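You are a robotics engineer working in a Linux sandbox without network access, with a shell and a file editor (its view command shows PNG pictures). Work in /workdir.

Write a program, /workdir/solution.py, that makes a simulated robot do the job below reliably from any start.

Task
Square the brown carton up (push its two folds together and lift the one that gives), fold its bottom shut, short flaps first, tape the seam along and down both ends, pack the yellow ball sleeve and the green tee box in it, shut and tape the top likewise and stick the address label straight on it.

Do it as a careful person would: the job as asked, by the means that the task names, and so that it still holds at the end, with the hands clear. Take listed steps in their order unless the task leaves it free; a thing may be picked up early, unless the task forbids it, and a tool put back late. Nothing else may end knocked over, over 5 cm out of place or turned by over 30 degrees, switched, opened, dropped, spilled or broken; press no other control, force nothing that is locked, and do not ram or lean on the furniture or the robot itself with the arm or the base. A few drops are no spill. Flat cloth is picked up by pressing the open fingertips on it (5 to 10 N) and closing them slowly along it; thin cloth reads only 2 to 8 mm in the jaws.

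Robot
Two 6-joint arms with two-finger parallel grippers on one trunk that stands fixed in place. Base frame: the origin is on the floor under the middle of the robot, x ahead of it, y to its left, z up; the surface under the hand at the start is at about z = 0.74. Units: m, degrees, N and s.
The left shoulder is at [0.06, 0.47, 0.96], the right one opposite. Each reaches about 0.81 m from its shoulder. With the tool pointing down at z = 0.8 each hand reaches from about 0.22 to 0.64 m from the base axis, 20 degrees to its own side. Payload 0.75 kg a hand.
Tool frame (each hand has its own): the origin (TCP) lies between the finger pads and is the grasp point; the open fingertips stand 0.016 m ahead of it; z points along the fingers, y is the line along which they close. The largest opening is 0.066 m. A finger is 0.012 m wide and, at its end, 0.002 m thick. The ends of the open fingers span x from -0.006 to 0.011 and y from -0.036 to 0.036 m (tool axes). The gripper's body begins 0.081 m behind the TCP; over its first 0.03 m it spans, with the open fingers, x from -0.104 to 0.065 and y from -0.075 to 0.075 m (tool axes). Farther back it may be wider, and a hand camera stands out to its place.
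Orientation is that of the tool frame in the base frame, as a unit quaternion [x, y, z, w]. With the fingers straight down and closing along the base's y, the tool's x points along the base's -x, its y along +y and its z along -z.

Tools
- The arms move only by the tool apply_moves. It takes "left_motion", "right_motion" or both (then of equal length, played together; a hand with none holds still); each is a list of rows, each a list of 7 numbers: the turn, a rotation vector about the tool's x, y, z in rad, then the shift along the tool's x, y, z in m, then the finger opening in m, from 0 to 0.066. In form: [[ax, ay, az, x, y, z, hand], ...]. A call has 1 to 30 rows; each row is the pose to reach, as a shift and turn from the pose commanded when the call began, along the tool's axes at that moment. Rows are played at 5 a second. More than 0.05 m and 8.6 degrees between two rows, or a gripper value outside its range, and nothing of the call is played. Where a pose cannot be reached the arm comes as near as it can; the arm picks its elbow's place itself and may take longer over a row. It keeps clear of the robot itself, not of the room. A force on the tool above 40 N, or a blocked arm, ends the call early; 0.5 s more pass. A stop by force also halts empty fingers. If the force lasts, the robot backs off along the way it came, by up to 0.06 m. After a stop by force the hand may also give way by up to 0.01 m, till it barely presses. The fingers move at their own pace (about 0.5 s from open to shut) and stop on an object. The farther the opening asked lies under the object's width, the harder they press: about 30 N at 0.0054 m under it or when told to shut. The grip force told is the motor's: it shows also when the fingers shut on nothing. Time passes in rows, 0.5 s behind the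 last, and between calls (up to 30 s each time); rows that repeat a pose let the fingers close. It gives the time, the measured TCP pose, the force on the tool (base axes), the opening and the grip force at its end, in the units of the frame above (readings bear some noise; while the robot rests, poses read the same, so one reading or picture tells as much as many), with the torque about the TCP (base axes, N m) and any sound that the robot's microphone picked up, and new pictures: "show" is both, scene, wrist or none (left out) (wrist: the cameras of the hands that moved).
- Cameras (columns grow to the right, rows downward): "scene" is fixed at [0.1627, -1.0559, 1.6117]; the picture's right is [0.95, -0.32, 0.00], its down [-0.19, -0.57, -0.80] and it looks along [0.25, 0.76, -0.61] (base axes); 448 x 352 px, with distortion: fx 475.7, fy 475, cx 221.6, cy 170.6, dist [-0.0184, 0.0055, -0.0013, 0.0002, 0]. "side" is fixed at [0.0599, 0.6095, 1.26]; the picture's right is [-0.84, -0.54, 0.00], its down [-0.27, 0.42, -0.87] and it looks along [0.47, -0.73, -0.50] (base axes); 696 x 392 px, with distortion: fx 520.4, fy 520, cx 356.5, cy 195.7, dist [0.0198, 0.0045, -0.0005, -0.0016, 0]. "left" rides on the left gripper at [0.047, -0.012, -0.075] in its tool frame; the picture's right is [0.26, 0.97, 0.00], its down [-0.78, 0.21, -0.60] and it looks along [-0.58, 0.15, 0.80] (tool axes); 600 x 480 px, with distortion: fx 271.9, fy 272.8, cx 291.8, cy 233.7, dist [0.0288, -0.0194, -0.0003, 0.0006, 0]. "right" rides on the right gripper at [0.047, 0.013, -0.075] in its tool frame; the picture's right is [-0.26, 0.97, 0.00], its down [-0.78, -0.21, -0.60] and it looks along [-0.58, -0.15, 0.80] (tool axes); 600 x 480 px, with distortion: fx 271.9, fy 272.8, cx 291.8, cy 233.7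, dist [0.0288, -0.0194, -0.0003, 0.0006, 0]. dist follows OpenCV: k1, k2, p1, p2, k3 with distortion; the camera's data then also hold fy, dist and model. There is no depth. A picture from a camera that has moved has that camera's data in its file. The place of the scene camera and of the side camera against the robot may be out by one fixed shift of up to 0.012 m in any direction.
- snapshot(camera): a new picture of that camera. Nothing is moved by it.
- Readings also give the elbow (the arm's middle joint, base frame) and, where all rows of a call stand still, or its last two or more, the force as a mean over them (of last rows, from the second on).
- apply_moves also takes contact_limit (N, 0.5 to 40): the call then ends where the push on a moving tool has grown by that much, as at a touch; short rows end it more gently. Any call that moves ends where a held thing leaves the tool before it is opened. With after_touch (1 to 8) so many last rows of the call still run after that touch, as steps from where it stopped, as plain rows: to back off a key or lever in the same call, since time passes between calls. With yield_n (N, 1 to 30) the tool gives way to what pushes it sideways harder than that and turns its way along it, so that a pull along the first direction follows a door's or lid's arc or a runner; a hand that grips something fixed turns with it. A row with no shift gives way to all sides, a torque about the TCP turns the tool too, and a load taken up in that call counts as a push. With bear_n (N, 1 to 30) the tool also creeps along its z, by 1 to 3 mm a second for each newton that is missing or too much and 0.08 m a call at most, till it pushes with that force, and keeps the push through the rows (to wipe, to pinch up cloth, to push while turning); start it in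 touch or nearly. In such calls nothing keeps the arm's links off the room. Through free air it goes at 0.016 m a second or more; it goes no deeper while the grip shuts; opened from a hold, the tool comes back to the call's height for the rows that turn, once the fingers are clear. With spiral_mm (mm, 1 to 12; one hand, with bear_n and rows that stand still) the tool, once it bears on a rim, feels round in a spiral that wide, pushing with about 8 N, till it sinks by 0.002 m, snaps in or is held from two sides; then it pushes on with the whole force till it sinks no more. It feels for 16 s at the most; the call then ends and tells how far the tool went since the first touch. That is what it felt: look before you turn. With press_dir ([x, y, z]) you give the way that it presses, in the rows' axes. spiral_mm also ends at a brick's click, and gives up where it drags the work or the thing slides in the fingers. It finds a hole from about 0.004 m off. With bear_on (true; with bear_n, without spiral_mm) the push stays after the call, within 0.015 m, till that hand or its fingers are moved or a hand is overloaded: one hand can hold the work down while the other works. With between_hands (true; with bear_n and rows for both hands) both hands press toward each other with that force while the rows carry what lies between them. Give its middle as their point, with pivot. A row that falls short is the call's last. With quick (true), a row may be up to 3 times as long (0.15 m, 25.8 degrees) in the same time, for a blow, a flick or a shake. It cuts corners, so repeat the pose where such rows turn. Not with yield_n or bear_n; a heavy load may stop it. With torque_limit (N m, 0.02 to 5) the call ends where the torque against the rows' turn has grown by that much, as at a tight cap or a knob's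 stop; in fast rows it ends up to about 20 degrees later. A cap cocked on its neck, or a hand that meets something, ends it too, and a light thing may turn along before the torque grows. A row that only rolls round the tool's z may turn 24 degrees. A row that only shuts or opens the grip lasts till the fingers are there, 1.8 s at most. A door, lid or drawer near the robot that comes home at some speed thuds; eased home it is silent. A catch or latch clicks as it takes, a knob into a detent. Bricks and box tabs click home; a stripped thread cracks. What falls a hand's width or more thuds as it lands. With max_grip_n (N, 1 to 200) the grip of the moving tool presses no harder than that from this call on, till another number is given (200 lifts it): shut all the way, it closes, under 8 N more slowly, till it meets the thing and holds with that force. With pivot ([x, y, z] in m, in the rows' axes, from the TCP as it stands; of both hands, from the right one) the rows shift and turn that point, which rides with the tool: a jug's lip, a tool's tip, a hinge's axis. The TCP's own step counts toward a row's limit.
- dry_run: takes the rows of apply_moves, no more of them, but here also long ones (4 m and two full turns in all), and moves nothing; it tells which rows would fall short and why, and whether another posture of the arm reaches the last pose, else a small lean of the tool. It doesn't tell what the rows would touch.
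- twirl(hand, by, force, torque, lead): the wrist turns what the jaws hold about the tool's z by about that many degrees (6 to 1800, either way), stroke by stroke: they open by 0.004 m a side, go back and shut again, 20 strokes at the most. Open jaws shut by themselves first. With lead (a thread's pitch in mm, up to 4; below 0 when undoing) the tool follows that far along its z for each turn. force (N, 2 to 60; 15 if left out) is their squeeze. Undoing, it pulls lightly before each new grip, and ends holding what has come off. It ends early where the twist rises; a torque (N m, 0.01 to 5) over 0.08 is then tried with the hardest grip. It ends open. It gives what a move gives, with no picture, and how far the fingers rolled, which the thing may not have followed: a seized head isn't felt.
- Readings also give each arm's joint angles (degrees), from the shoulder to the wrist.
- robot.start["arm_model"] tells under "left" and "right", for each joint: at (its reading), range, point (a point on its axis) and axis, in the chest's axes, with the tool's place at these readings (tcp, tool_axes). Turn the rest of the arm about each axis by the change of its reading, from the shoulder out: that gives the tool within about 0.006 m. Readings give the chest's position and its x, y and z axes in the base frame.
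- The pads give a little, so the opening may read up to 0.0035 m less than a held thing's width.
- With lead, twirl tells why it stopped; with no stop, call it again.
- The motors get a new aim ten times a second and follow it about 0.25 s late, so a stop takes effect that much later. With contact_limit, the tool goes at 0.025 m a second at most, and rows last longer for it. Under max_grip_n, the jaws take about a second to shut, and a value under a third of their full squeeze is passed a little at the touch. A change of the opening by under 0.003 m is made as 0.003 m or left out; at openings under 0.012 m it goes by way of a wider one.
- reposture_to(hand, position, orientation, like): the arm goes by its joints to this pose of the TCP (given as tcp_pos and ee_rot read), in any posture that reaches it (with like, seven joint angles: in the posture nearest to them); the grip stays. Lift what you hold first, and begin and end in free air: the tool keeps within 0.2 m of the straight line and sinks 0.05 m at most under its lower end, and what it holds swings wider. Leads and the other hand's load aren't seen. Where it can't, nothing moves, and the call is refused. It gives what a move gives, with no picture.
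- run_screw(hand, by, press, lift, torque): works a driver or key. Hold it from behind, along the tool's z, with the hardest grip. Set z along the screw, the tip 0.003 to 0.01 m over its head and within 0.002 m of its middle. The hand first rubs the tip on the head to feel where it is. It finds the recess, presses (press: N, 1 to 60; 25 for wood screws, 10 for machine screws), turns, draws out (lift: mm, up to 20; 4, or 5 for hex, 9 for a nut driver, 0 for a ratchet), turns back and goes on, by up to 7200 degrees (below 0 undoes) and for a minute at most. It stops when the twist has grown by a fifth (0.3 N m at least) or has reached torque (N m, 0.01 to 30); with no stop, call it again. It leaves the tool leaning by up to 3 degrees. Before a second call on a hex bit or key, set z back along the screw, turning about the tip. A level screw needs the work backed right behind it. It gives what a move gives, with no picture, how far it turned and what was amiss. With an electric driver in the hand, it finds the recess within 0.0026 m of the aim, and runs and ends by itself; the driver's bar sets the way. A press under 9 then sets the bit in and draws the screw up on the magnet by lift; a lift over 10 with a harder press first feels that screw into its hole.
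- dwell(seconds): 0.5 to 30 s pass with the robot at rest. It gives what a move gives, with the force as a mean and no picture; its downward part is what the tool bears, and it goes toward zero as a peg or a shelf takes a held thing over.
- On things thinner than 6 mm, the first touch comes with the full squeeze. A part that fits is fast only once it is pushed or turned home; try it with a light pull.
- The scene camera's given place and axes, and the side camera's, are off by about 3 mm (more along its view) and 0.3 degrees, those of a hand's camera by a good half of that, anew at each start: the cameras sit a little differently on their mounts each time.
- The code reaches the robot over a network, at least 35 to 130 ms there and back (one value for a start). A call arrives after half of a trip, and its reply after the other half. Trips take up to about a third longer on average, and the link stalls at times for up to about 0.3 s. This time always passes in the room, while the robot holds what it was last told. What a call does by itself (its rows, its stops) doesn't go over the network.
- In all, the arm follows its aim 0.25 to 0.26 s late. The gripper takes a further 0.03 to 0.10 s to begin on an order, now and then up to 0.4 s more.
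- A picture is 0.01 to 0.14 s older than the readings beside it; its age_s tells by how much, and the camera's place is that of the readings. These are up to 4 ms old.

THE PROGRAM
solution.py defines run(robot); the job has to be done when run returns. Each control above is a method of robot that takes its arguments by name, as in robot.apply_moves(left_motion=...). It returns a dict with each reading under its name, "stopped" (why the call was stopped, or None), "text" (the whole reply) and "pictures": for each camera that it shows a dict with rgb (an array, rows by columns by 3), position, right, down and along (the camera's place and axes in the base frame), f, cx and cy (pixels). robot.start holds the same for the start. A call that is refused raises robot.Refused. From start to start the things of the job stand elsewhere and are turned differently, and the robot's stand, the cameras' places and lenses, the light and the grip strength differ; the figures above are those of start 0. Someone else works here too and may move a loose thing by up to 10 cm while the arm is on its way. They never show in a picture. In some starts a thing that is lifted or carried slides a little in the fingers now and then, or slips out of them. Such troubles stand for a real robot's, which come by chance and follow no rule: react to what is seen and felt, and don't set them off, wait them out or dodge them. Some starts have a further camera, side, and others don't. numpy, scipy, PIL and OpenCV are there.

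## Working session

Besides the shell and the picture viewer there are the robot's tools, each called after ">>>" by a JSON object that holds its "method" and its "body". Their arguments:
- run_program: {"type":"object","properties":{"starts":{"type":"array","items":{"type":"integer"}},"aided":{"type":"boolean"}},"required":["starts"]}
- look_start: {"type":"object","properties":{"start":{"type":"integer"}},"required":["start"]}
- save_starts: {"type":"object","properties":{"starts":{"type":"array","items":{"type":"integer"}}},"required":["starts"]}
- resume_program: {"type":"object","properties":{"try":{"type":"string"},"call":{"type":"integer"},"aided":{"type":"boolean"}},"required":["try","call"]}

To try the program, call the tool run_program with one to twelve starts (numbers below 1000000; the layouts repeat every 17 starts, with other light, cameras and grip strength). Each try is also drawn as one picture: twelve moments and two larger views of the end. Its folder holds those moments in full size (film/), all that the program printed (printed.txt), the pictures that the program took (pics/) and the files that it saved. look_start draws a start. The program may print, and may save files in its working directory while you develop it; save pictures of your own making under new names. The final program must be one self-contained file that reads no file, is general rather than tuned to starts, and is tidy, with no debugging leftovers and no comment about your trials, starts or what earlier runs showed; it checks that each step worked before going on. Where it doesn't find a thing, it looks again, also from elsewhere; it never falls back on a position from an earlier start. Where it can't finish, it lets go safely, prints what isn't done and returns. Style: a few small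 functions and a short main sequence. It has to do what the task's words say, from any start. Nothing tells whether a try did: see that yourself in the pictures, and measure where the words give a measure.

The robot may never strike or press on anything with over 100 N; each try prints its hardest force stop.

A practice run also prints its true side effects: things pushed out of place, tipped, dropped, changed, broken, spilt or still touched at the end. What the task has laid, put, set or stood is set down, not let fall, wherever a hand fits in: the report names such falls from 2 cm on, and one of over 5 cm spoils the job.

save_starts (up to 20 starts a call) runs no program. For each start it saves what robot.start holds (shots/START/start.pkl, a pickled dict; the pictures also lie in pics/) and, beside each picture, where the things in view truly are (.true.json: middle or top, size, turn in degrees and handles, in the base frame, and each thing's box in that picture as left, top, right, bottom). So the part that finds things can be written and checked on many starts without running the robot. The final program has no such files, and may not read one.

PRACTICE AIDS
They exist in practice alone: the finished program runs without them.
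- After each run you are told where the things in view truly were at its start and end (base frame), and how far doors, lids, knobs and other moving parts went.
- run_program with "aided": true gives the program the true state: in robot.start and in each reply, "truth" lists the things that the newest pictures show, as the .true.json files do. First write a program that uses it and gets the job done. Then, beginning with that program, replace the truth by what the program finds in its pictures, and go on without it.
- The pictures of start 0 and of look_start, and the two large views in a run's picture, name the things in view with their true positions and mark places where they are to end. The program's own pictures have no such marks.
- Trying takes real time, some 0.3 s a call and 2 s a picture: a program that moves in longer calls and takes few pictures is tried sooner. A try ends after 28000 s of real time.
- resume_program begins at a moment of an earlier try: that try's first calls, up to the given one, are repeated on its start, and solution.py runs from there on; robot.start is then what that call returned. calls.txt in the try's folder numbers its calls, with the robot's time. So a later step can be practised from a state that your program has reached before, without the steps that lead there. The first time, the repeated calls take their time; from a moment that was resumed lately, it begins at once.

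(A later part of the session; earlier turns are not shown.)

>>> {"method": "run_program", "body": {"starts": [0,4,5,9,15,16], "aided": true}}

```text
start 0: the program ran to its end; ended at 1438 s after 1178 calls; force stops 1, the hardest at 41 N; side effects: none; picture: runs/079_start0/film.png
truly, at the start (base frame, m): brown carton middle [0.458, -0.162, 0.742], turned -77.0 degrees; yellow ball sleeve middle [0.391, 0.181, 0.763], turned 102.0 degrees; brown carton inside top [0.414, -0.171, 0.818], turned -77.0 degrees; green tee box middle [0.393, 0.055, 0.755], turned 9.0 degrees; address label middle [0.525, 0.099, 0.815], turned -116.0 degrees; brown carton left bottom flap middle [0.368, -0.151, 0.748], turned to 0.0 degrees (shut 90.0, open 0.0); brown carton front bottom flap middle [0.371, -0.181, 0.742], turned to 0.0 degrees (shut 90.0, open 0.0); brown carton left wall middle [0.451, -0.132, 0.748], turned to 2.0 degrees (shut 90.0, open 0.0); brown carton back bottom flap middle [0.404, -0.327, 0.751], turned to 0.0 degrees (shut 90.0, open 0.0); brown carton back wall middle [0.491, -0.308, 0.751], turned to 178.0 degrees (shut 90.0, open 0.0); brown carton right bottom flap middle [0.415, -0.356, 0.744], turned to -0.0 degrees (shut 90.0, open 0.0); brown carton left top flap middle [0.534, -0.113, 0.748], turned to 0.0 degrees (shut 90.0, open 0.0); brown carton right wall middle [0.497, -0.337, 0.744], turned to 2.0 degrees (shut 90.0, open 0.0); brown carton front top flap middle [0.544, -0.142, 0.742], turned to 0.0 degrees (shut 90.0, open 0.0); brown carton back top flap middle [0.577, -0.288, 0.751], turned to 0.0 degrees (shut 90.0, open 0.0); brown carton right top flap middle [0.58, -0.318, 0.744], turned to -0.0 degrees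 (shut 90.0, open 0.0)
truly, at the end (base frame, m): brown carton middle [0.48, -0.077, 0.792], turned -89.0 degrees; address label middle [0.365, -0.072, 0.845], turned -177.0 degrees; brown carton right top flap middle [0.404, -0.147, 0.839], turned to 90.0 degrees (shut 90.0, open 0.0); brown carton left top flap middle [0.402, -0.009, 0.839], turned to 90.0 degrees (shut 90.0, open 0.0); brown carton back top flap middle [0.365, -0.078, 0.843], turned to 90.3 degrees (shut 90.0, open 0.0); brown carton right wall middle [0.405, -0.185, 0.792], turned to 90.0 degrees (shut 90.0, open 0.0); brown carton left wall middle [0.402, 0.029, 0.792], turned to 90.0 degrees (shut 90.0, open 0.0); brown carton front top flap middle [0.442, -0.078, 0.843], turned to 90.2 degrees (shut 90.0, open 0.0); brown carton back wall middle [0.326, -0.079, 0.792], turned to 90.0 degrees (shut 90.0, open 0.0); label feeder middle [0.556, 0.085, 0.777], turned -117.0 degrees; red tape gun middle [0.501, -0.501, 0.769], turned -1.0 degrees
truly, parts that move: brown carton left bottom flap turns from 90 (shut) to 0 (open) degrees: 0 at the start, -2.2 to 96 on the way, 89.7 at the end; brown carton front bottom flap turns from 90 (shut) to 0 (open) degrees: 0 at the start, -1.2 to 90.3 on the way, 90 at the end; brown carton left wall turns from 90 (shut) to 0 (open) degrees: 2 at the start, 2 to 134.3 on the way, 90 at the end; brown carton back bottom flap turns from 90 (shut) to 0 (open) degrees: 0 at the start, -2.9 to 90.3 on the way, 90 at the end; brown carton back wall turns from 90 (shut) to 0 (open) degrees: 178 at the start, 45.7 to 178 on the way, 90 at the end; brown carton right bottom flap turns from 90 (shut) to 0 (open) degrees: -0 at the start, -0 to 164.4 on the way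, 89.7 at the end; brown carton left top flap turns from 90 (shut) to 0 (open) degrees: 0 at the start, 0 to 165.7 on the way, 90 at the end; brown carton right wall turns from 90 (shut) to 0 (open) degrees: 2 at the start, 2 to 134.3 on the way, 90 at the end

start 4: the program ran to its end; ended at 872 s after 669 calls; force stops 0; side effects: mail carton back bottom is still touched; mail carton front bottom is still touched; picture: runs/079_start4/film.png
truly, at the start (base frame, m): brown carton middle [0.461, -0.156, 0.742], turned -123.0 degrees; yellow ball sleeve middle [0.33, 0.104, 0.763], turned 106.0 degrees; brown carton inside top [0.424, -0.131, 0.818], turned -123.0 degrees; green tee box middle [0.466, 0.112, 0.755], turned 16.0 degrees; address label middle [0.589, 0.095, 0.815], turned -63.0 degrees; brown carton back bottom flap middle [0.305, -0.233, 0.751], turned to 0.0 degrees (shut 90.0, open 0.0); brown carton back wall middle [0.379, -0.281, 0.751], turned to 178.0 degrees (shut 90.0, open 0.0); brown carton right bottom flap middle [0.291, -0.26, 0.744], turned to -0.0 degrees (shut 90.0, open 0.0); brown carton left bottom flap middle [0.406, -0.084, 0.748], turned to 0.0 degrees (shut 90.0, open 0.0); brown carton front bottom flap middle [0.386, -0.107, 0.742], turned to 0.0 degrees (shut 90.0, open 0.0); brown carton right wall middle [0.362, -0.307, 0.744], turned to 2.0 degrees (shut 90.0, open 0.0); brown carton left wall middle [0.477, -0.131, 0.748], turned to 2.0 degrees (shut 90.0, open 0.0); brown carton back top flap middle [0.453, -0.33, 0.751], turned to 0.0 degrees (shut 90.0, open 0.0); brown carton right top flap middle [0.434, -0.353, 0.744], turned to -0.0 degrees (shut 90.0, open 0.0); brown carton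 front top flap middle [0.535, -0.204, 0.742], turned to 0.0 degrees (shut 90.0, open 0.0); brown carton left top flap middle [0.548, -0.177, 0.748], turned to 0.0 degrees (shut 90.0, open 0.0)
truly, at the end (base frame, m): brown carton middle [0.486, -0.041, 0.866], turned 89.0 degrees; yellow ball sleeve middle [0.422, 0.338, 0.763], turned -180.0 degrees; brown carton inside top [0.409, -0.04, 0.911], turned 89.0 degrees; green tee box middle [0.541, 0.252, 0.755], turned 0.0 degrees; address label middle [0.589, 0.095, 0.815], turned -63.0 degrees; brown carton right bottom flap middle [0.41, 0.028, 0.913], turned to 90.0 degrees (shut 90.0, open 0.0); brown carton right wall middle [0.411, 0.066, 0.866], turned to 90.4 degrees (shut 90.0, open 0.0); brown carton back bottom flap middle [0.37, -0.041, 0.917], turned to 90.3 degrees (shut 90.0, open 0.0); brown carton front bottom flap middle [0.447, -0.041, 0.917], turned to 90.3 degrees (shut 90.0, open 0.0); red tape gun middle [0.555, -0.559, 0.769], turned 2.0 degrees; brown carton back wall middle [0.332, -0.04, 0.866], turned to 89.6 degrees (shut 90.0, open 0.0); brown carton left bottom flap middle [0.407, -0.109, 0.913], turned to 90.0 degrees (shut 90.0, open 0.0); brown carton right top flap middle [0.411, 0.066, 0.782], turned to -0.0 degrees (shut 90.0, open 0.0); brown carton back top flap middle [0.332, -0.04, 0.778], turned to -0.4 degrees (shut 90.0, open 0.0); brown carton front top flap middle [0.484, -0.041, 0.778], turned to 2.2 degrees (shut 90.0, open 0.0); brown carton left wall middle [0.407, -0.148, 0.866], turned to 90.4 degrees (shut 90.0, open 0.0)
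truly, parts that move: brown carton back bottom flap turns from 90 (shut) to 0 (open) degrees: 0 at the start, -4.2 to 90.3 on the way, 90.3 at the end; brown carton back wall turns from 90 (shut) to 0 (open) degrees: 178 at the start, 46.7 to 178 on the way, 89.6 at the end; brown carton right bottom flap turns from 90 (shut) to 0 (open) degrees: -0 at the start, -0 to 162 on the way, 90 at the end; brown carton left bottom flap turns from 90 (shut) to 0 (open) degrees: 0 at the start, -6.1 to 96.5 on the way, 90 at the end; brown carton front bottom flap turns from 90 (shut) to 0 (open) degrees: 0 at the start, -1.2 to 90.3 on the way, 90.3 at the end; brown carton right wall turns from 90 (shut) to 0 (open) degrees: 2 at the start, 2 to 133.3 on the way, 90.4 at the end; brown carton left wall turns from 90 (shut) to 0 (open) degrees: 2 at the start, 2 to 133.3 on the way, 90.4 at the end; brown carton back top flap turns from 90 (shut) to 0 (open) degrees: 0 at the start, -1.5 to 1.1 on the way, -0.4 at the end

start 5: the program ran to its end; ended at 467 s after 418 calls; force stops 0; side effects: none; picture: runs/079_start5/film.png
truly, at the start (base frame, m): brown carton middle [0.482, -0.173, 0.742], turned -90.0 degrees; yellow ball sleeve middle [0.285, 0.143, 0.763], turned -111.0 degrees; brown carton inside top [0.437, -0.173, 0.818], turned -90.0 degrees; green tee box middle [0.378, 0.068, 0.755], turned 93.0 degrees; address label middle [0.489, 0.018, 0.815], turned -87.0 degrees; label feeder middle [0.524, 0.019, 0.777], turned -87.0 degrees; brown carton left bottom flap middle [0.397, -0.143, 0.748], turned to 0.0 degrees (shut 90.0, open 0.0); brown carton front bottom flap middle [0.393, -0.174, 0.742], turned to 0.0 degrees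 (shut 90.0, open 0.0); brown carton back bottom flap middle [0.394, -0.324, 0.751], turned to 0.0 degrees (shut 90.0, open 0.0); brown carton right bottom flap middle [0.398, -0.354, 0.744], turned to -0.0 degrees (shut 90.0, open 0.0); brown carton left wall middle [0.482, -0.143, 0.748], turned to 2.0 degrees (shut 90.0, open 0.0); brown carton back wall middle [0.483, -0.323, 0.751], turned to 178.0 degrees (shut 90.0, open 0.0); brown carton right wall middle [0.483, -0.353, 0.744], turned to 2.0 degrees (shut 90.0, open 0.0); brown carton left top flap middle [0.567, -0.142, 0.748], turned to 0.0 degrees (shut 90.0, open 0.0); brown carton front top flap middle [0.571, -0.172, 0.742], turned to 0.0 degrees (shut 90.0, open 0.0); brown carton back top flap middle [0.572, -0.322, 0.751], turned to 0.0 degrees (shut 90.0, open 0.0)
truly, at the end (base frame, m): brown carton middle [0.329, -0.223, 0.742], turned -84.0 degrees; yellow ball sleeve middle [0.312, 0.28, 0.763], turned -45.0 degrees; brown carton inside top [0.285, -0.228, 0.818], turned -84.0 degrees; green tee box middle [0.432, 0.282, 0.755], turned 135.0 degrees; address label middle [0.489, 0.018, 0.815], turned -87.0 degrees; brown carton left bottom flap middle [0.242, -0.202, 0.748], turned to 0.0 degrees (shut 90.0, open 0.0); brown carton left wall middle [0.326, -0.193, 0.748], turned to 2.0 degrees (shut 90.0, open 0.0); brown carton right bottom flap middle [0.263, -0.411, 0.744], turned to -0.0 degrees (shut 90.0, open 0.0); brown carton back bottom flap middle [0.256, -0.382, 0.751], turned to 0.0 degrees (shut 90.0, open 0.0); brown carton front bottom flap middle [0.241, -0.233, 0.742], turned to 0.0 degrees (shut 90.0, open 0.0); brown carton left top flap middle [0.411, -0.185, 0.748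], turned to 0.0 degrees (shut 90.0, open 0.0); brown carton right wall middle [0.348, -0.403, 0.744], turned to 2.0 degrees (shut 90.0, open 0.0); brown carton back wall middle [0.345, -0.372, 0.751], turned to 178.0 degrees (shut 90.0, open 0.0); brown carton front top flap middle [0.418, -0.214, 0.742], turned to 0.0 degrees (shut 90.0, open 0.0); brown carton right top flap middle [0.432, -0.394, 0.744], turned to -0.0 degrees (shut 90.0, open 0.0); brown carton back top flap middle [0.433, -0.363, 0.751], turned to 0.0 degrees (shut 90.0, open 0.0)
truly, parts that move: brown carton left bottom flap turns from 90 (shut) to 0 (open) degrees: 0 at the start, 0 to 0 on the way, 0 at the end; brown carton front bottom flap turns from 90 (shut) to 0 (open) degrees: 0 at the start, 0 to 0 on the way, 0 at the end; brown carton back bottom flap turns from 90 (shut) to 0 (open) degrees: 0 at the start, 0 to 0 on the way, 0 at the end; brown carton right bottom flap turns from 90 (shut) to 0 (open) degrees: -0 at the start, -0 to -0 on the way, -0 at the end; brown carton left wall turns from 90 (shut) to 0 (open) degrees: 2 at the start, 2 to 2 on the way, 2 at the end; brown carton back wall turns from 90 (shut) to 0 (open) degrees: 178 at the start, 178 to 178 on the way, 178 at the end; brown carton right wall turns from 90 (shut) to 0 (open) degrees: 2 at the start, 2 to 2 on the way, 2 at the end; brown carton left top flap turns from 90 (shut) to 0 (open) degrees: 0 at the start, 0 to 0 on the way, 0 at the end

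start 9: the program ran to its end; ended at 1059 s after 855 calls; force stops 0; side effects: mail balls is still touched; picture: runs/079_start9/film.png
truly, at the start (base frame, m): brown carton middle [0.431, -0.163, 0.742], turned -44.0 degrees; yellow ball sleeve middle [0.385, 0.072, 0.763], turned 43.0 degrees; brown carton inside top [0.4, -0.196, 0.818], turned -44.0 degrees; green tee box middle [0.45, 0.198, 0.755], turned -152.0 degrees; address label middle [0.536, 0.065, 0.815], turned -113.0 degrees; brown carton left bottom flap middle [0.35, -0.204, 0.748], turned to 0.0 degrees (shut 90.0, open 0.0); brown carton left wall middle [0.409, -0.143, 0.748], turned to 2.0 degrees (shut 90.0, open 0.0); brown carton front bottom flap middle [0.369, -0.228, 0.742], turned to 0.0 degrees (shut 90.0, open 0.0); brown carton left top flap middle [0.467, -0.081, 0.748], turned to 0.0 degrees (shut 90.0, open 0.0); brown carton front top flap middle [0.492, -0.099, 0.742], turned to 0.0 degrees (shut 90.0, open 0.0); brown carton back bottom flap middle [0.478, -0.331, 0.751], turned to 0.0 degrees (shut 90.0, open 0.0); brown carton back wall middle [0.539, -0.267, 0.751], turned to 178.0 degrees (shut 90.0, open 0.0); label feeder middle [0.568, 0.051, 0.777], turned -113.0 degrees; brown carton right bottom flap middle [0.503, -0.349, 0.744], turned to -0.0 degrees (shut 90.0, open 0.0); brown carton right wall middle [0.561, -0.288, 0.744], turned to 2.0 degrees (shut 90.0, open 0.0); brown carton back top flap middle [0.6, -0.202, 0.751], turned to 0.0 degrees (shut 90.0, open 0.0)
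truly, at the end (base frame, m): brown carton middle [0.278, 0.029, 0.792], turned 89.0 degrees; yellow ball sleeve middle [0.496, 0.385, 0.823], turned -46.0 degrees; green tee box middle [0.455, 0.311, 0.755], turned 138.0 degrees; address label middle [0.536, 0.065, 0.815], turned -113.0 degrees; brown carton right top flap middle [0.357, 0.134, 0.877], turned to -0.7 degrees (shut 90.0, open 0.0); brown carton front top flap middle [0.278, 0.029, 0.881], turned to 0.8 degrees (shut 90.0, open 0.0); brown carton back top flap middle [0.431, 0.024, 0.881], turned to 1.0 degrees (shut 90.0, open 0.0); brown carton right wall middle [0.357, 0.133, 0.792], turned to 90.6 degrees (shut 90.0, open 0.0); brown carton left top flap middle [0.352, -0.08, 0.877], turned to 0.1 degrees (shut 90.0, open 0.0); brown carton back wall middle [0.431, 0.024, 0.792], turned to 89.4 degrees (shut 90.0, open 0.0); brown carton right bottom flap middle [0.356, 0.095, 0.746], turned to 90.0 degrees (shut 90.0, open 0.0); brown carton front bottom flap middle [0.316, 0.028, 0.742], turned to 90.3 degrees (shut 90.0, open 0.0); brown carton left wall middle [0.352, -0.081, 0.792], turned to 90.6 degrees (shut 90.0, open 0.0); brown carton back bottom flap middle [0.393, 0.025, 0.742], turned to 90.3 degrees (shut 90.0, open 0.0); label feeder middle [0.568, 0.051, 0.777], turned -113.0 degrees
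truly, parts that move: brown carton left bottom flap turns from 90 (shut) to 0 (open) degrees: 0 at the start, -1.4 to 101.5 on the way, 89.9 at the end; brown carton left wall turns from 90 (shut) to 0 (open) degrees: 2 at the start, 2 to 134.9 on the way, 90.6 at the end; brown carton front bottom flap turns from 90 (shut) to 0 (open) degrees: 0 at the start, -0.9 to 90.3 on the way, 90.3 at the end; brown carton left top flap turns from 90 (shut) to 0 (open) degrees: 0 at the start, 0 to 0.1 on the way, 0.1 at the end; brown carton front top flap turns from 90 (shut) to 0 (open) degrees: 0 at the start, -0.3 to 5.6 on the way, 0.8 at the end; brown carton back bottom flap turns from 90 (shut) to 0 (open) degrees: 0 at the start, -2.5 to 90.3 on the way, 90.3 at the end; brown carton back wall turns from 90 (shut) to 0 (open) degrees: 178 at the start, 45.1 to 178 on the way, 89.4 at the end; brown carton right bottom flap turns from 90 (shut) to 0 (open) degrees: -0 at the start, -0.1 to 171.9 on the way, 90 at the end

start 15: the program ran to its end; ended at 1613 s after 1282 calls; force stops 2, the hardest at 40 N; side effects: none; picture: runs/079_start15/film.png
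truly, at the start (base frame, m): brown carton middle [0.524, -0.236, 0.742], turned -68.0 degrees; yellow ball sleeve middle [0.484, 0.138, 0.763], turned -47.0 degrees; brown carton inside top [0.483, -0.253, 0.818], turned -68.0 degrees; green tee box middle [0.446, -0.011, 0.755], turned 65.0 degrees; address label middle [0.628, 0.06, 0.815], turned -93.0 degrees; brown carton left bottom flap middle [0.434, -0.24, 0.748], turned to 0.0 degrees (shut 90.0, open 0.0); brown carton front bottom flap middle [0.442, -0.27, 0.742], turned to 0.0 degrees (shut 90.0, open 0.0); brown carton left wall middle [0.512, -0.208, 0.748], turned to 2.0 degrees (shut 90.0, open 0.0); brown carton back bottom flap middle [0.499, -0.408, 0.751], turned to 0.0 degrees (shut 90.0, open 0.0); brown carton back wall middle [0.581, -0.375, 0.751], turned to 178.0 degrees (shut 90.0, open 0.0); brown carton left top flap middle [0.591, -0.176, 0.748], turned to 0.0 degrees (shut 90.0, open 0.0); brown carton front top flap middle [0.606, -0.202, 0.742], turned to 0.0 degrees (shut 90.0, open 0.0); brown carton back top flap middle [0.663, -0.341, 0.751], turned to 0.0 degrees (shut 90.0, open 0.0); leaflet middle [0.794, -0.279, 0.873], turned -72.0 degrees; red tape gun middle [0.562, -0.633, 0.769], turned 0.0 degrees
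truly, at the end (base frame, m): brown carton middle [0.541, -0.054, 0.792], turned -90.0 degrees; address label middle [0.427, -0.052, 0.845], turned -180.0 degrees; brown carton right top flap middle [0.464, -0.122, 0.839], turned to 89.9 degrees (shut 90.0, open 0.0); brown carton left top flap middle [0.465, 0.015, 0.839], turned to 89.9 degrees (shut 90.0, open 0.0); brown carton back top flap middle [0.426, -0.053, 0.843], turned to 90.2 degrees (shut 90.0, open 0.0); brown carton right wall middle [0.464, -0.161, 0.792], turned to 90.0 degrees (shut 90.0, open 0.0); brown carton left wall middle [0.465, 0.053, 0.792], turned to 90.0 degrees (shut 90.0, open 0.0); brown carton front top flap middle [0.503, -0.054, 0.843], turned to 90.2 degrees (shut 90.0, open 0.0); brown carton back wall middle [0.388, -0.053, 0.792], turned to 90.0 degrees (shut 90.0, open 0.0); brown carton back bottom flap middle [0.426, -0.053, 0.742], turned to 90.0 degrees (shut 90.0, open 0.0); label feeder middle [0.664, 0.058, 0.777], turned -93.0 degrees
truly, parts that move: brown carton left bottom flap turns from 90 (shut) to 0 (open) degrees: 0 at the start, -1.4 to 100.2 on the way, 89.7 at the end; brown carton front bottom flap turns from 90 (shut) to 0 (open) degrees: 0 at the start, -0.8 to 90.3 on the way, 90 at the end; brown carton left wall turns from 90 (shut) to 0 (open) degrees: 2 at the start, 2 to 134.6 on the way, 90 at the end; brown carton back bottom flap turns from 90 (shut) to 0 (open) degrees: 0 at the start, -4.1 to 90.3 on the way, 90 at the end; brown carton back wall turns from 90 (shut) to 0 (open) degrees: 178 at the start, 45.4 to 178 on the way, 90 at the end; brown carton left top flap turns from 90 (shut) to 0 (open) degrees: 0 at the start, 0 to 165.9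 on the way, 89.9 at the end; brown carton front top flap turns from 90 (shut) to 0 (open) degrees: 0 at the start, -0.5 to 90.3 on the way, 90.2 at the end; brown carton back top flap turns from 90 (shut) to 0 (open) degrees: 0 at the start, -1.6 to 90.3 on the way, 90.2 at the end

start 16: the program ran to its end; ended at 917 s after 729 calls; force stops 0; side effects: none; picture: runs/079_start16/film.png
truly, at the start (base frame, m): brown carton middle [0.383, -0.335, 0.742], turned -61.0 degrees; yellow ball sleeve middle [0.389, 0.079, 0.763], turned -120.0 degrees; brown carton inside top [0.344, -0.357, 0.818], turned -61.0 degrees; green tee box middle [0.513, -0.139, 0.755], turned 81.0 degrees; address label middle [0.604, -0.099, 0.815], turned -81.0 degrees; brown carton left bottom flap middle [0.294, -0.35, 0.748], turned to 0.0 degrees (shut 90.0, open 0.0); brown carton front bottom flap middle [0.306, -0.378, 0.742], turned to 0.0 degrees (shut 90.0, open 0.0); brown carton left wall middle [0.369, -0.309, 0.748], turned to 2.0 degrees (shut 90.0, open 0.0); brown carton back bottom flap middle [0.378, -0.509, 0.751], turned to 0.0 degrees (shut 90.0, open 0.0); brown carton left top flap middle [0.443, -0.268, 0.748], turned to 0.0 degrees (shut 90.0, open 0.0); brown carton front top flap middle [0.461, -0.292, 0.742], turned to 0.0 degrees (shut 90.0, open 0.0); brown carton back wall middle [0.456, -0.466, 0.751], turned to 178.0 degrees (shut 90.0, open 0.0); brown carton right bottom flap middle [0.396, -0.534, 0.744], turned to -0.0 degrees (shut 90.0, open 0.0); brown carton right wall middle [0.47, -0.493, 0.744], turned to 2.0 degrees (shut 90.0, open 0.0); brown carton back top flap middle [0.534, -0.423, 0.751], turned to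 0.0 degrees (shut 90.0, open 0.0); brown carton right top flap middle [0.545, -0.452, 0.744], turned to -0.0 degrees (shut 90.0, open 0.0)
truly, at the end (base frame, m): brown carton middle [0.47, 0.055, 0.866], turned 90.0 degrees; yellow ball sleeve middle [0.547, 0.249, 0.763], turned 0.0 degrees; brown carton inside top [0.394, 0.055, 0.911], turned 90.0 degrees; green tee box middle [0.547, 0.163, 0.755], turned 90.0 degrees; address label middle [0.604, -0.099, 0.815], turned -81.0 degrees; brown carton front bottom flap middle [0.432, 0.055, 0.917], turned to 90.1 degrees (shut 90.0, open 0.0); brown carton back bottom flap middle [0.355, 0.053, 0.917], turned to 90.1 degrees (shut 90.0, open 0.0); brown carton left bottom flap middle [0.393, -0.014, 0.913], turned to 89.7 degrees (shut 90.0, open 0.0); brown carton right bottom flap middle [0.394, 0.123, 0.911], turned to 94.0 degrees (shut 90.0, open 0.0); red tape gun middle [0.442, -0.704, 0.769], turned -13.0 degrees; brown carton back wall middle [0.317, 0.053, 0.866], turned to 89.6 degrees (shut 90.0, open 0.0); brown carton left wall middle [0.394, -0.053, 0.866], turned to 90.4 degrees (shut 90.0, open 0.0); brown carton right wall middle [0.393, 0.161, 0.866], turned to 90.4 degrees (shut 90.0, open 0.0); brown carton front top flap middle [0.47, 0.055, 0.778], turned to 0.9 degrees (shut 90.0, open 0.0); brown carton back top flap middle [0.317, 0.053, 0.778], turned to 0.6 degrees (shut 90.0, open 0.0); brown carton left top flap middle [0.394, -0.053, 0.782], turned to -0.0 degrees (shut 90.0, open 0.0)
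truly, parts that move: brown carton left bottom flap turns from 90 (shut) to 0 (open) degrees: 0 at the start, -0.3 to 101.7 on the way, 89.7 at the end; brown carton front bottom flap turns from 90 (shut) to 0 (open) degrees: 0 at the start, -1.5 to 90.3 on the way, 90.1 at the end; brown carton left wall turns from 90 (shut) to 0 (open) degrees: 2 at the start, 2 to 134 on the way, 90.4 at the end; brown carton back bottom flap turns from 90 (shut) to 0 (open) degrees: 0 at the start, -2.4 to 90.3 on the way, 90.1 at the end; brown carton left top flap turns from 90 (shut) to 0 (open) degrees: 0 at the start, 0 to 0 on the way, -0 at the end; brown carton front top flap turns from 90 (shut) to 0 (open) degrees: 0 at the start, 0 to 3.7 on the way, 0.9 at the end; brown carton back wall turns from 90 (shut) to 0 (open) degrees: 178 at the start, 46 to 178 on the way, 89.6 at the end; brown carton right bottom flap turns from 90 (shut) to 0 (open) degrees: -0 at the start, -0 to 168.8 on the way, 94 at the end
```

```bash
cd /workdir; ./sm.sh 079 | head -150; ls runs | tail -10
```

```text
--- 079_start0
== 9 shut_long carton #399 t=515 cpu=78
 #416 see shut_long/on_flaps carton 0.62 0.31 0.39 0.35 d=7 [0 0 1] [0 0 3] [413 -68] 90 sk 88 [90 90 58 31] err [2 4 -1] 0 w92 b 87 97 59 23
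 #426 press l shut_long/press_flaps [0 0 10] [-0. -0. 5.]
== 11 tape_strip tape gun #431 t=554 cpu=82
 #439 see tape_strip/take_gun tape gun 0.59 0.58 0.61 0.61 d=3 [0 0 0] [0 0 0] [532 -490] 0 err [4 4 0] 0 tilt 0
== 14 tape_strip tape gun #563 t=708 cpu=104
 #569 see tape_strip/take_gun tape gun 0.61 0.6 0.6 0.58 d=8 [0 0 0] [0 -1 -1] [524 -490] 0 err [3 4 0] 0 tilt 0
== 15 flip carton #612 t=770 cpu=111
 l flip/squeeze cost 1.87 [0, 1] [ 27 38 112 -74 -66 -153]
== 21 shut_right carton #736 t=920 cpu=121
 #761 STOP shut_right/push_short stopped in row 14 (right hand): the force on the tool passed its limit at 41 N (the readings are from after th
Beginning a step anew, as a move ended early (stopped in row 14 (right hand): the force on the tool passed its limit at 41 N (the readings are from after the stop); the c
== 23 shut_long carton #855 t=1069 cpu=130
 #881 press l shut_long/press_flaps [0 0 9] [ 2. -1. 4.]
== 25 tape_strip tape gun #886 t=1107 cpu=133
 #894 see tape_strip/take_gun tape gun 0.63 0.63 0.61 0.61 d=7 [0 0 0] [0 -1 0] [519 -495] 0 err [4 3 0] 0 tilt 0
 #907 LOST tape_strip/roll_up carton [0.39, 0.39, 0.38, 0.27] sc le err [7 7 2] -1 w90 t 90 90 90 90
Beginning a step anew, as the carton is not to be seen.
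 #927 see tape_strip/take_gun tape gun 0.58 0.64 0.64 0.64 d=2 [0 0 0] [0 -1 -1] [515 -497] -1 err [5 3 0] 0 tilt 0
== 28 tape_strip tape gun #1044 t=1296 cpu=160
 #1050 see tape_strip/take_gun tape gun 0.6 0.59 0.6 0.61 d=5 [0 0 0] [0 -1 -1] [511 -498] -1 err [4 4 0] 0 tilt 0
== 30 stick_label label feeder #1093 t=1355 cpu=164
 #1169 see label_carton label 0.97 d=5 [0 0 0] [0 0 0] [370 -72] -87 err [5 0 2] 0 tilt 0 err [4 2 2] -1 w90 t 90 90 90 90
DONE #1169 t=1437 cpu=170
end w90 t 90 90 90 90
--- 079_start15
== 3 park tee box #126 t=194 cpu=56
 l park/pick cost 1.69 [0.5, -30.0, 0.0, 0.02] [38 58 46 35 72 94]
== 4 square carton #151 t=227 cpu=62
 #219 press l slide/drag [0 0 -9] [-4. 6. 12.]
== 9 shut_long carton #424 t=573 cpu=85
 #450 press l shut_long/press_flaps [0 0 10] [ 1. -2. 5.]
== 15 flip carton #655 t=846 cpu=115
 l flip/squeeze cost 1.84 [0, 1] [ 20 40 107 -72 -66 -149]
== 21 shut_right carton #782 t=1006 cpu=124
 #808 STOP shut_right/push_short stopped in row 21 (right hand): the force on the tool passed its limit at 40 N (the readings are from after th
Beginning a step anew, as a move ended early (stopped in row 21 (right hand): the force on the tool passed its limit at 40 N (the readings are from after the stop); the c
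 #821 see shut carton 0.97 d=58 [0 0 0] [-1 0 0] [494 -4] 96 sk 90 [ 0 2 5 -1] err [5 0 1] 0 w90 b 90 90 90 -
 #849 STOP shut_right/push_short stopped in row 21 (right hand): the force on the tool passed its limit at 40 N (the readings are from after th
Beginning a step anew, as a move ended early (stopped in row 21 (right hand): the force on the tool passed its limit at 40 N (the readings are from after the stop); the c
 #862 see shut carton 0.96 d=50 [0 -1 1] [-1 1 0] [489 -8] 96 sk 90 [1 3 5 0] err [6 0 2] 0 w90 b 90 90 90 -
== 23 shut_long carton #953 t=1229 cpu=139
 #980 press l shut_long/press_flaps [0 0 11] [ 3. -2. 5.]
== 30 stick_label label feeder #1187 t=1508 cpu=166
 #1277 see label_carton label 0.98 d=4 [0 0 0] [0 1 1] [433 -54] -90 err [6 -2 2] 0 tilt 0 err [6 -1 2] -1 w90 b - - - 90 t 90 90 90 90
DONE #1277 t=1611 cpu=175
end w90 b - - - 90 t 90 90 90 90
--- 079_start16
== 14 tape_strip tape gun #618 t=792 cpu=117
 #630 STOP tape_strip/take_gun stopped in row 11 (right hand): the held thing left the tool; the commanded pose is now the measured one
Beginning a step anew, as a move ended early (stopped in row 11 (right hand): the held thing left the tool; the commanded pose is now the measured one).
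 #671 see tape_strip/roll_along carton 0.82 d=88 [-1 0 0] [1 0 0] [397 50] 90 sk 90 err [4 -5 0] 0 w90 b 90 94 90 90 err [1 -3 0] dir 0 0 grip [-51 -18 -4] [ 0.64 0. -0.7
Beginning a step anew, as the right hand cannot follow its path.
 r tape_strip/roll_up cost inf None False
Beginning a step anew, as the right hand has no room for its work.
 #724 STOP tape_strip/take_gun stopped in row 7 (right hand): the held thing left the tool; the commanded pose is now the measured one
FAILED #724 <run_path>.Failed: a move ended early (stopped in row 7 (right hand): the held thing left the tool; the commanded pose is now the measured one)

end w90 b 90 94 90 90
--- 079_start4
== 2 park ball sleeve #109 t=180 cpu=59
 #114 see park/pick ball sleeve 0.52 0.99 d=71 [-1 0 0] [0 0 0] [332 35] 105 err [8 0 0] 0 tilt 0
== 11 tape_strip tape gun #468 t=633 cpu=97
 #475 LOST tape_strip/take_gun tape gun [0.53, 0.24, 0.15, 0.5] ri le err [7 2 0] 0 tilt 0
Beginning a step anew, as the tape gun is not to be seen.
 #486 LOST tape_strip/take_gun tape gun [0.51, 0.22, 0.28, 0.47] ri le err [4 0 0] 0 tilt 0
Beginning a step anew, as the tape gun is not to be seen.
 #497 see tape_strip/take_gun tape gun 0.58 0.49 0.3 0.3 d=6 [0 0 0] [0 0 -2] [564 -557] 2 err [0 1 0] -1 tilt 0
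== 14 tape_strip tape gun #626 t=828 cpu=126
 #631 LOST tape_strip/take_gun tape gun [0.55, 0.0, 0.0, 0.0] ri le err [9 2 0] 0 tilt 0
Beginning a step anew, as the tape gun is not to be seen.
 #642 LOST tape_strip/take_gun tape gun [0.53, 0.0, 0.0, 0.0] ri le err [6 -1 0] 1 tilt 0
Beginning a step anew, as the tape gun is not to be seen.
 #654 LOST tape_strip/take_gun tape gun [0.5, 0.0, 0.0, 0.0] ri le err [5 -2 0] 1 tilt 0
Beginning a step anew, as the tape gun is not to be seen.
 #665 LOST tape_strip/take_gun tape gun [0.54, 0.0, 0.0, 0.0] ri le err [5 -1 0] 1 tilt 0
FAILED #665 <run_path>.Failed: the tape gun is not to be seen

end w90 b 90 90 90 90
--- 079_start5
== 4 square carton #151 t=222 cpu=59
Beginning a step anew, as the carton does not slide into place.
 l square/push_folds cost inf None False
Beginning a step anew, as the left hand has no room for its work.
 l square/push_folds cost inf None False
Beginning a step anew, as the left hand has no room for its work.
 l square/push_folds cost inf None False
FAILED #414 <run_path>.Failed: the left hand has no room for its work

end w2
--- 079_start9
== 2 park tee box #109 t=165 cpu=54
 #119 STOP put_down/travel stopped (left hand): the held thing left the tool; the commanded pose is now the measured one
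Beginning a step anew, as the left arm was stopped on its way.
 #134 see clear_bench tee box 0.15 0.99 d=170 [0 0 1] [0 0 0] [459 312] -41 err [4 1 0] 1 tilt 0
== 7 shut_right carton #369 t=467 cpu=83
 #421 STOP shut_right/pinch_short stopped in row 2 (right hand): the held thing left the tool; the commanded pose is now the measured one
== 11 tape_strip tape gun #514 t=656 cpu=96
 #523 see tape_strip/take_gun tape gun 0.6 0.63 0.63 0.63 d=3 [0 0 0] [1 0 0] [470 -509] 19 err [1 -1 0] 1 tilt 0
== 14 tape_strip tape gun #648 t=821 cpu=123
 #654 see tape_strip/take_gun tape gun 0.58 0.61 0.59 0.61 d=3 [0 0 0] [1 0 0] [468 -510] 19 err [0 -1 0] 0 tilt 0
== 18 pack ball sleeve #766 t=970 cpu=134
Beginning a step anew, as the left hand missed its hold.
 #787 see fill ball sleeve 0.42 0.98 d=52 [0 0 1] [-1 0 0] [502 389] -46 err [4 1 0] -1 tilt 0
 l fill/pack cost inf None False
Beginning a step anew, as the left hand has no room for its work.
 l fill/pack cost inf None False
Beginning a step anew, as the left hand has no room for its work.
 l fill/pack cost inf None False
FAILED #849 <run_path>.Failed: the left hand has no room for its work

end w91 b - 90 90 90
075_start8
076_start13
077_start13
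078_start13
079_start0
079_start15
079_start16
079_start4
079_start5
079_start9
```

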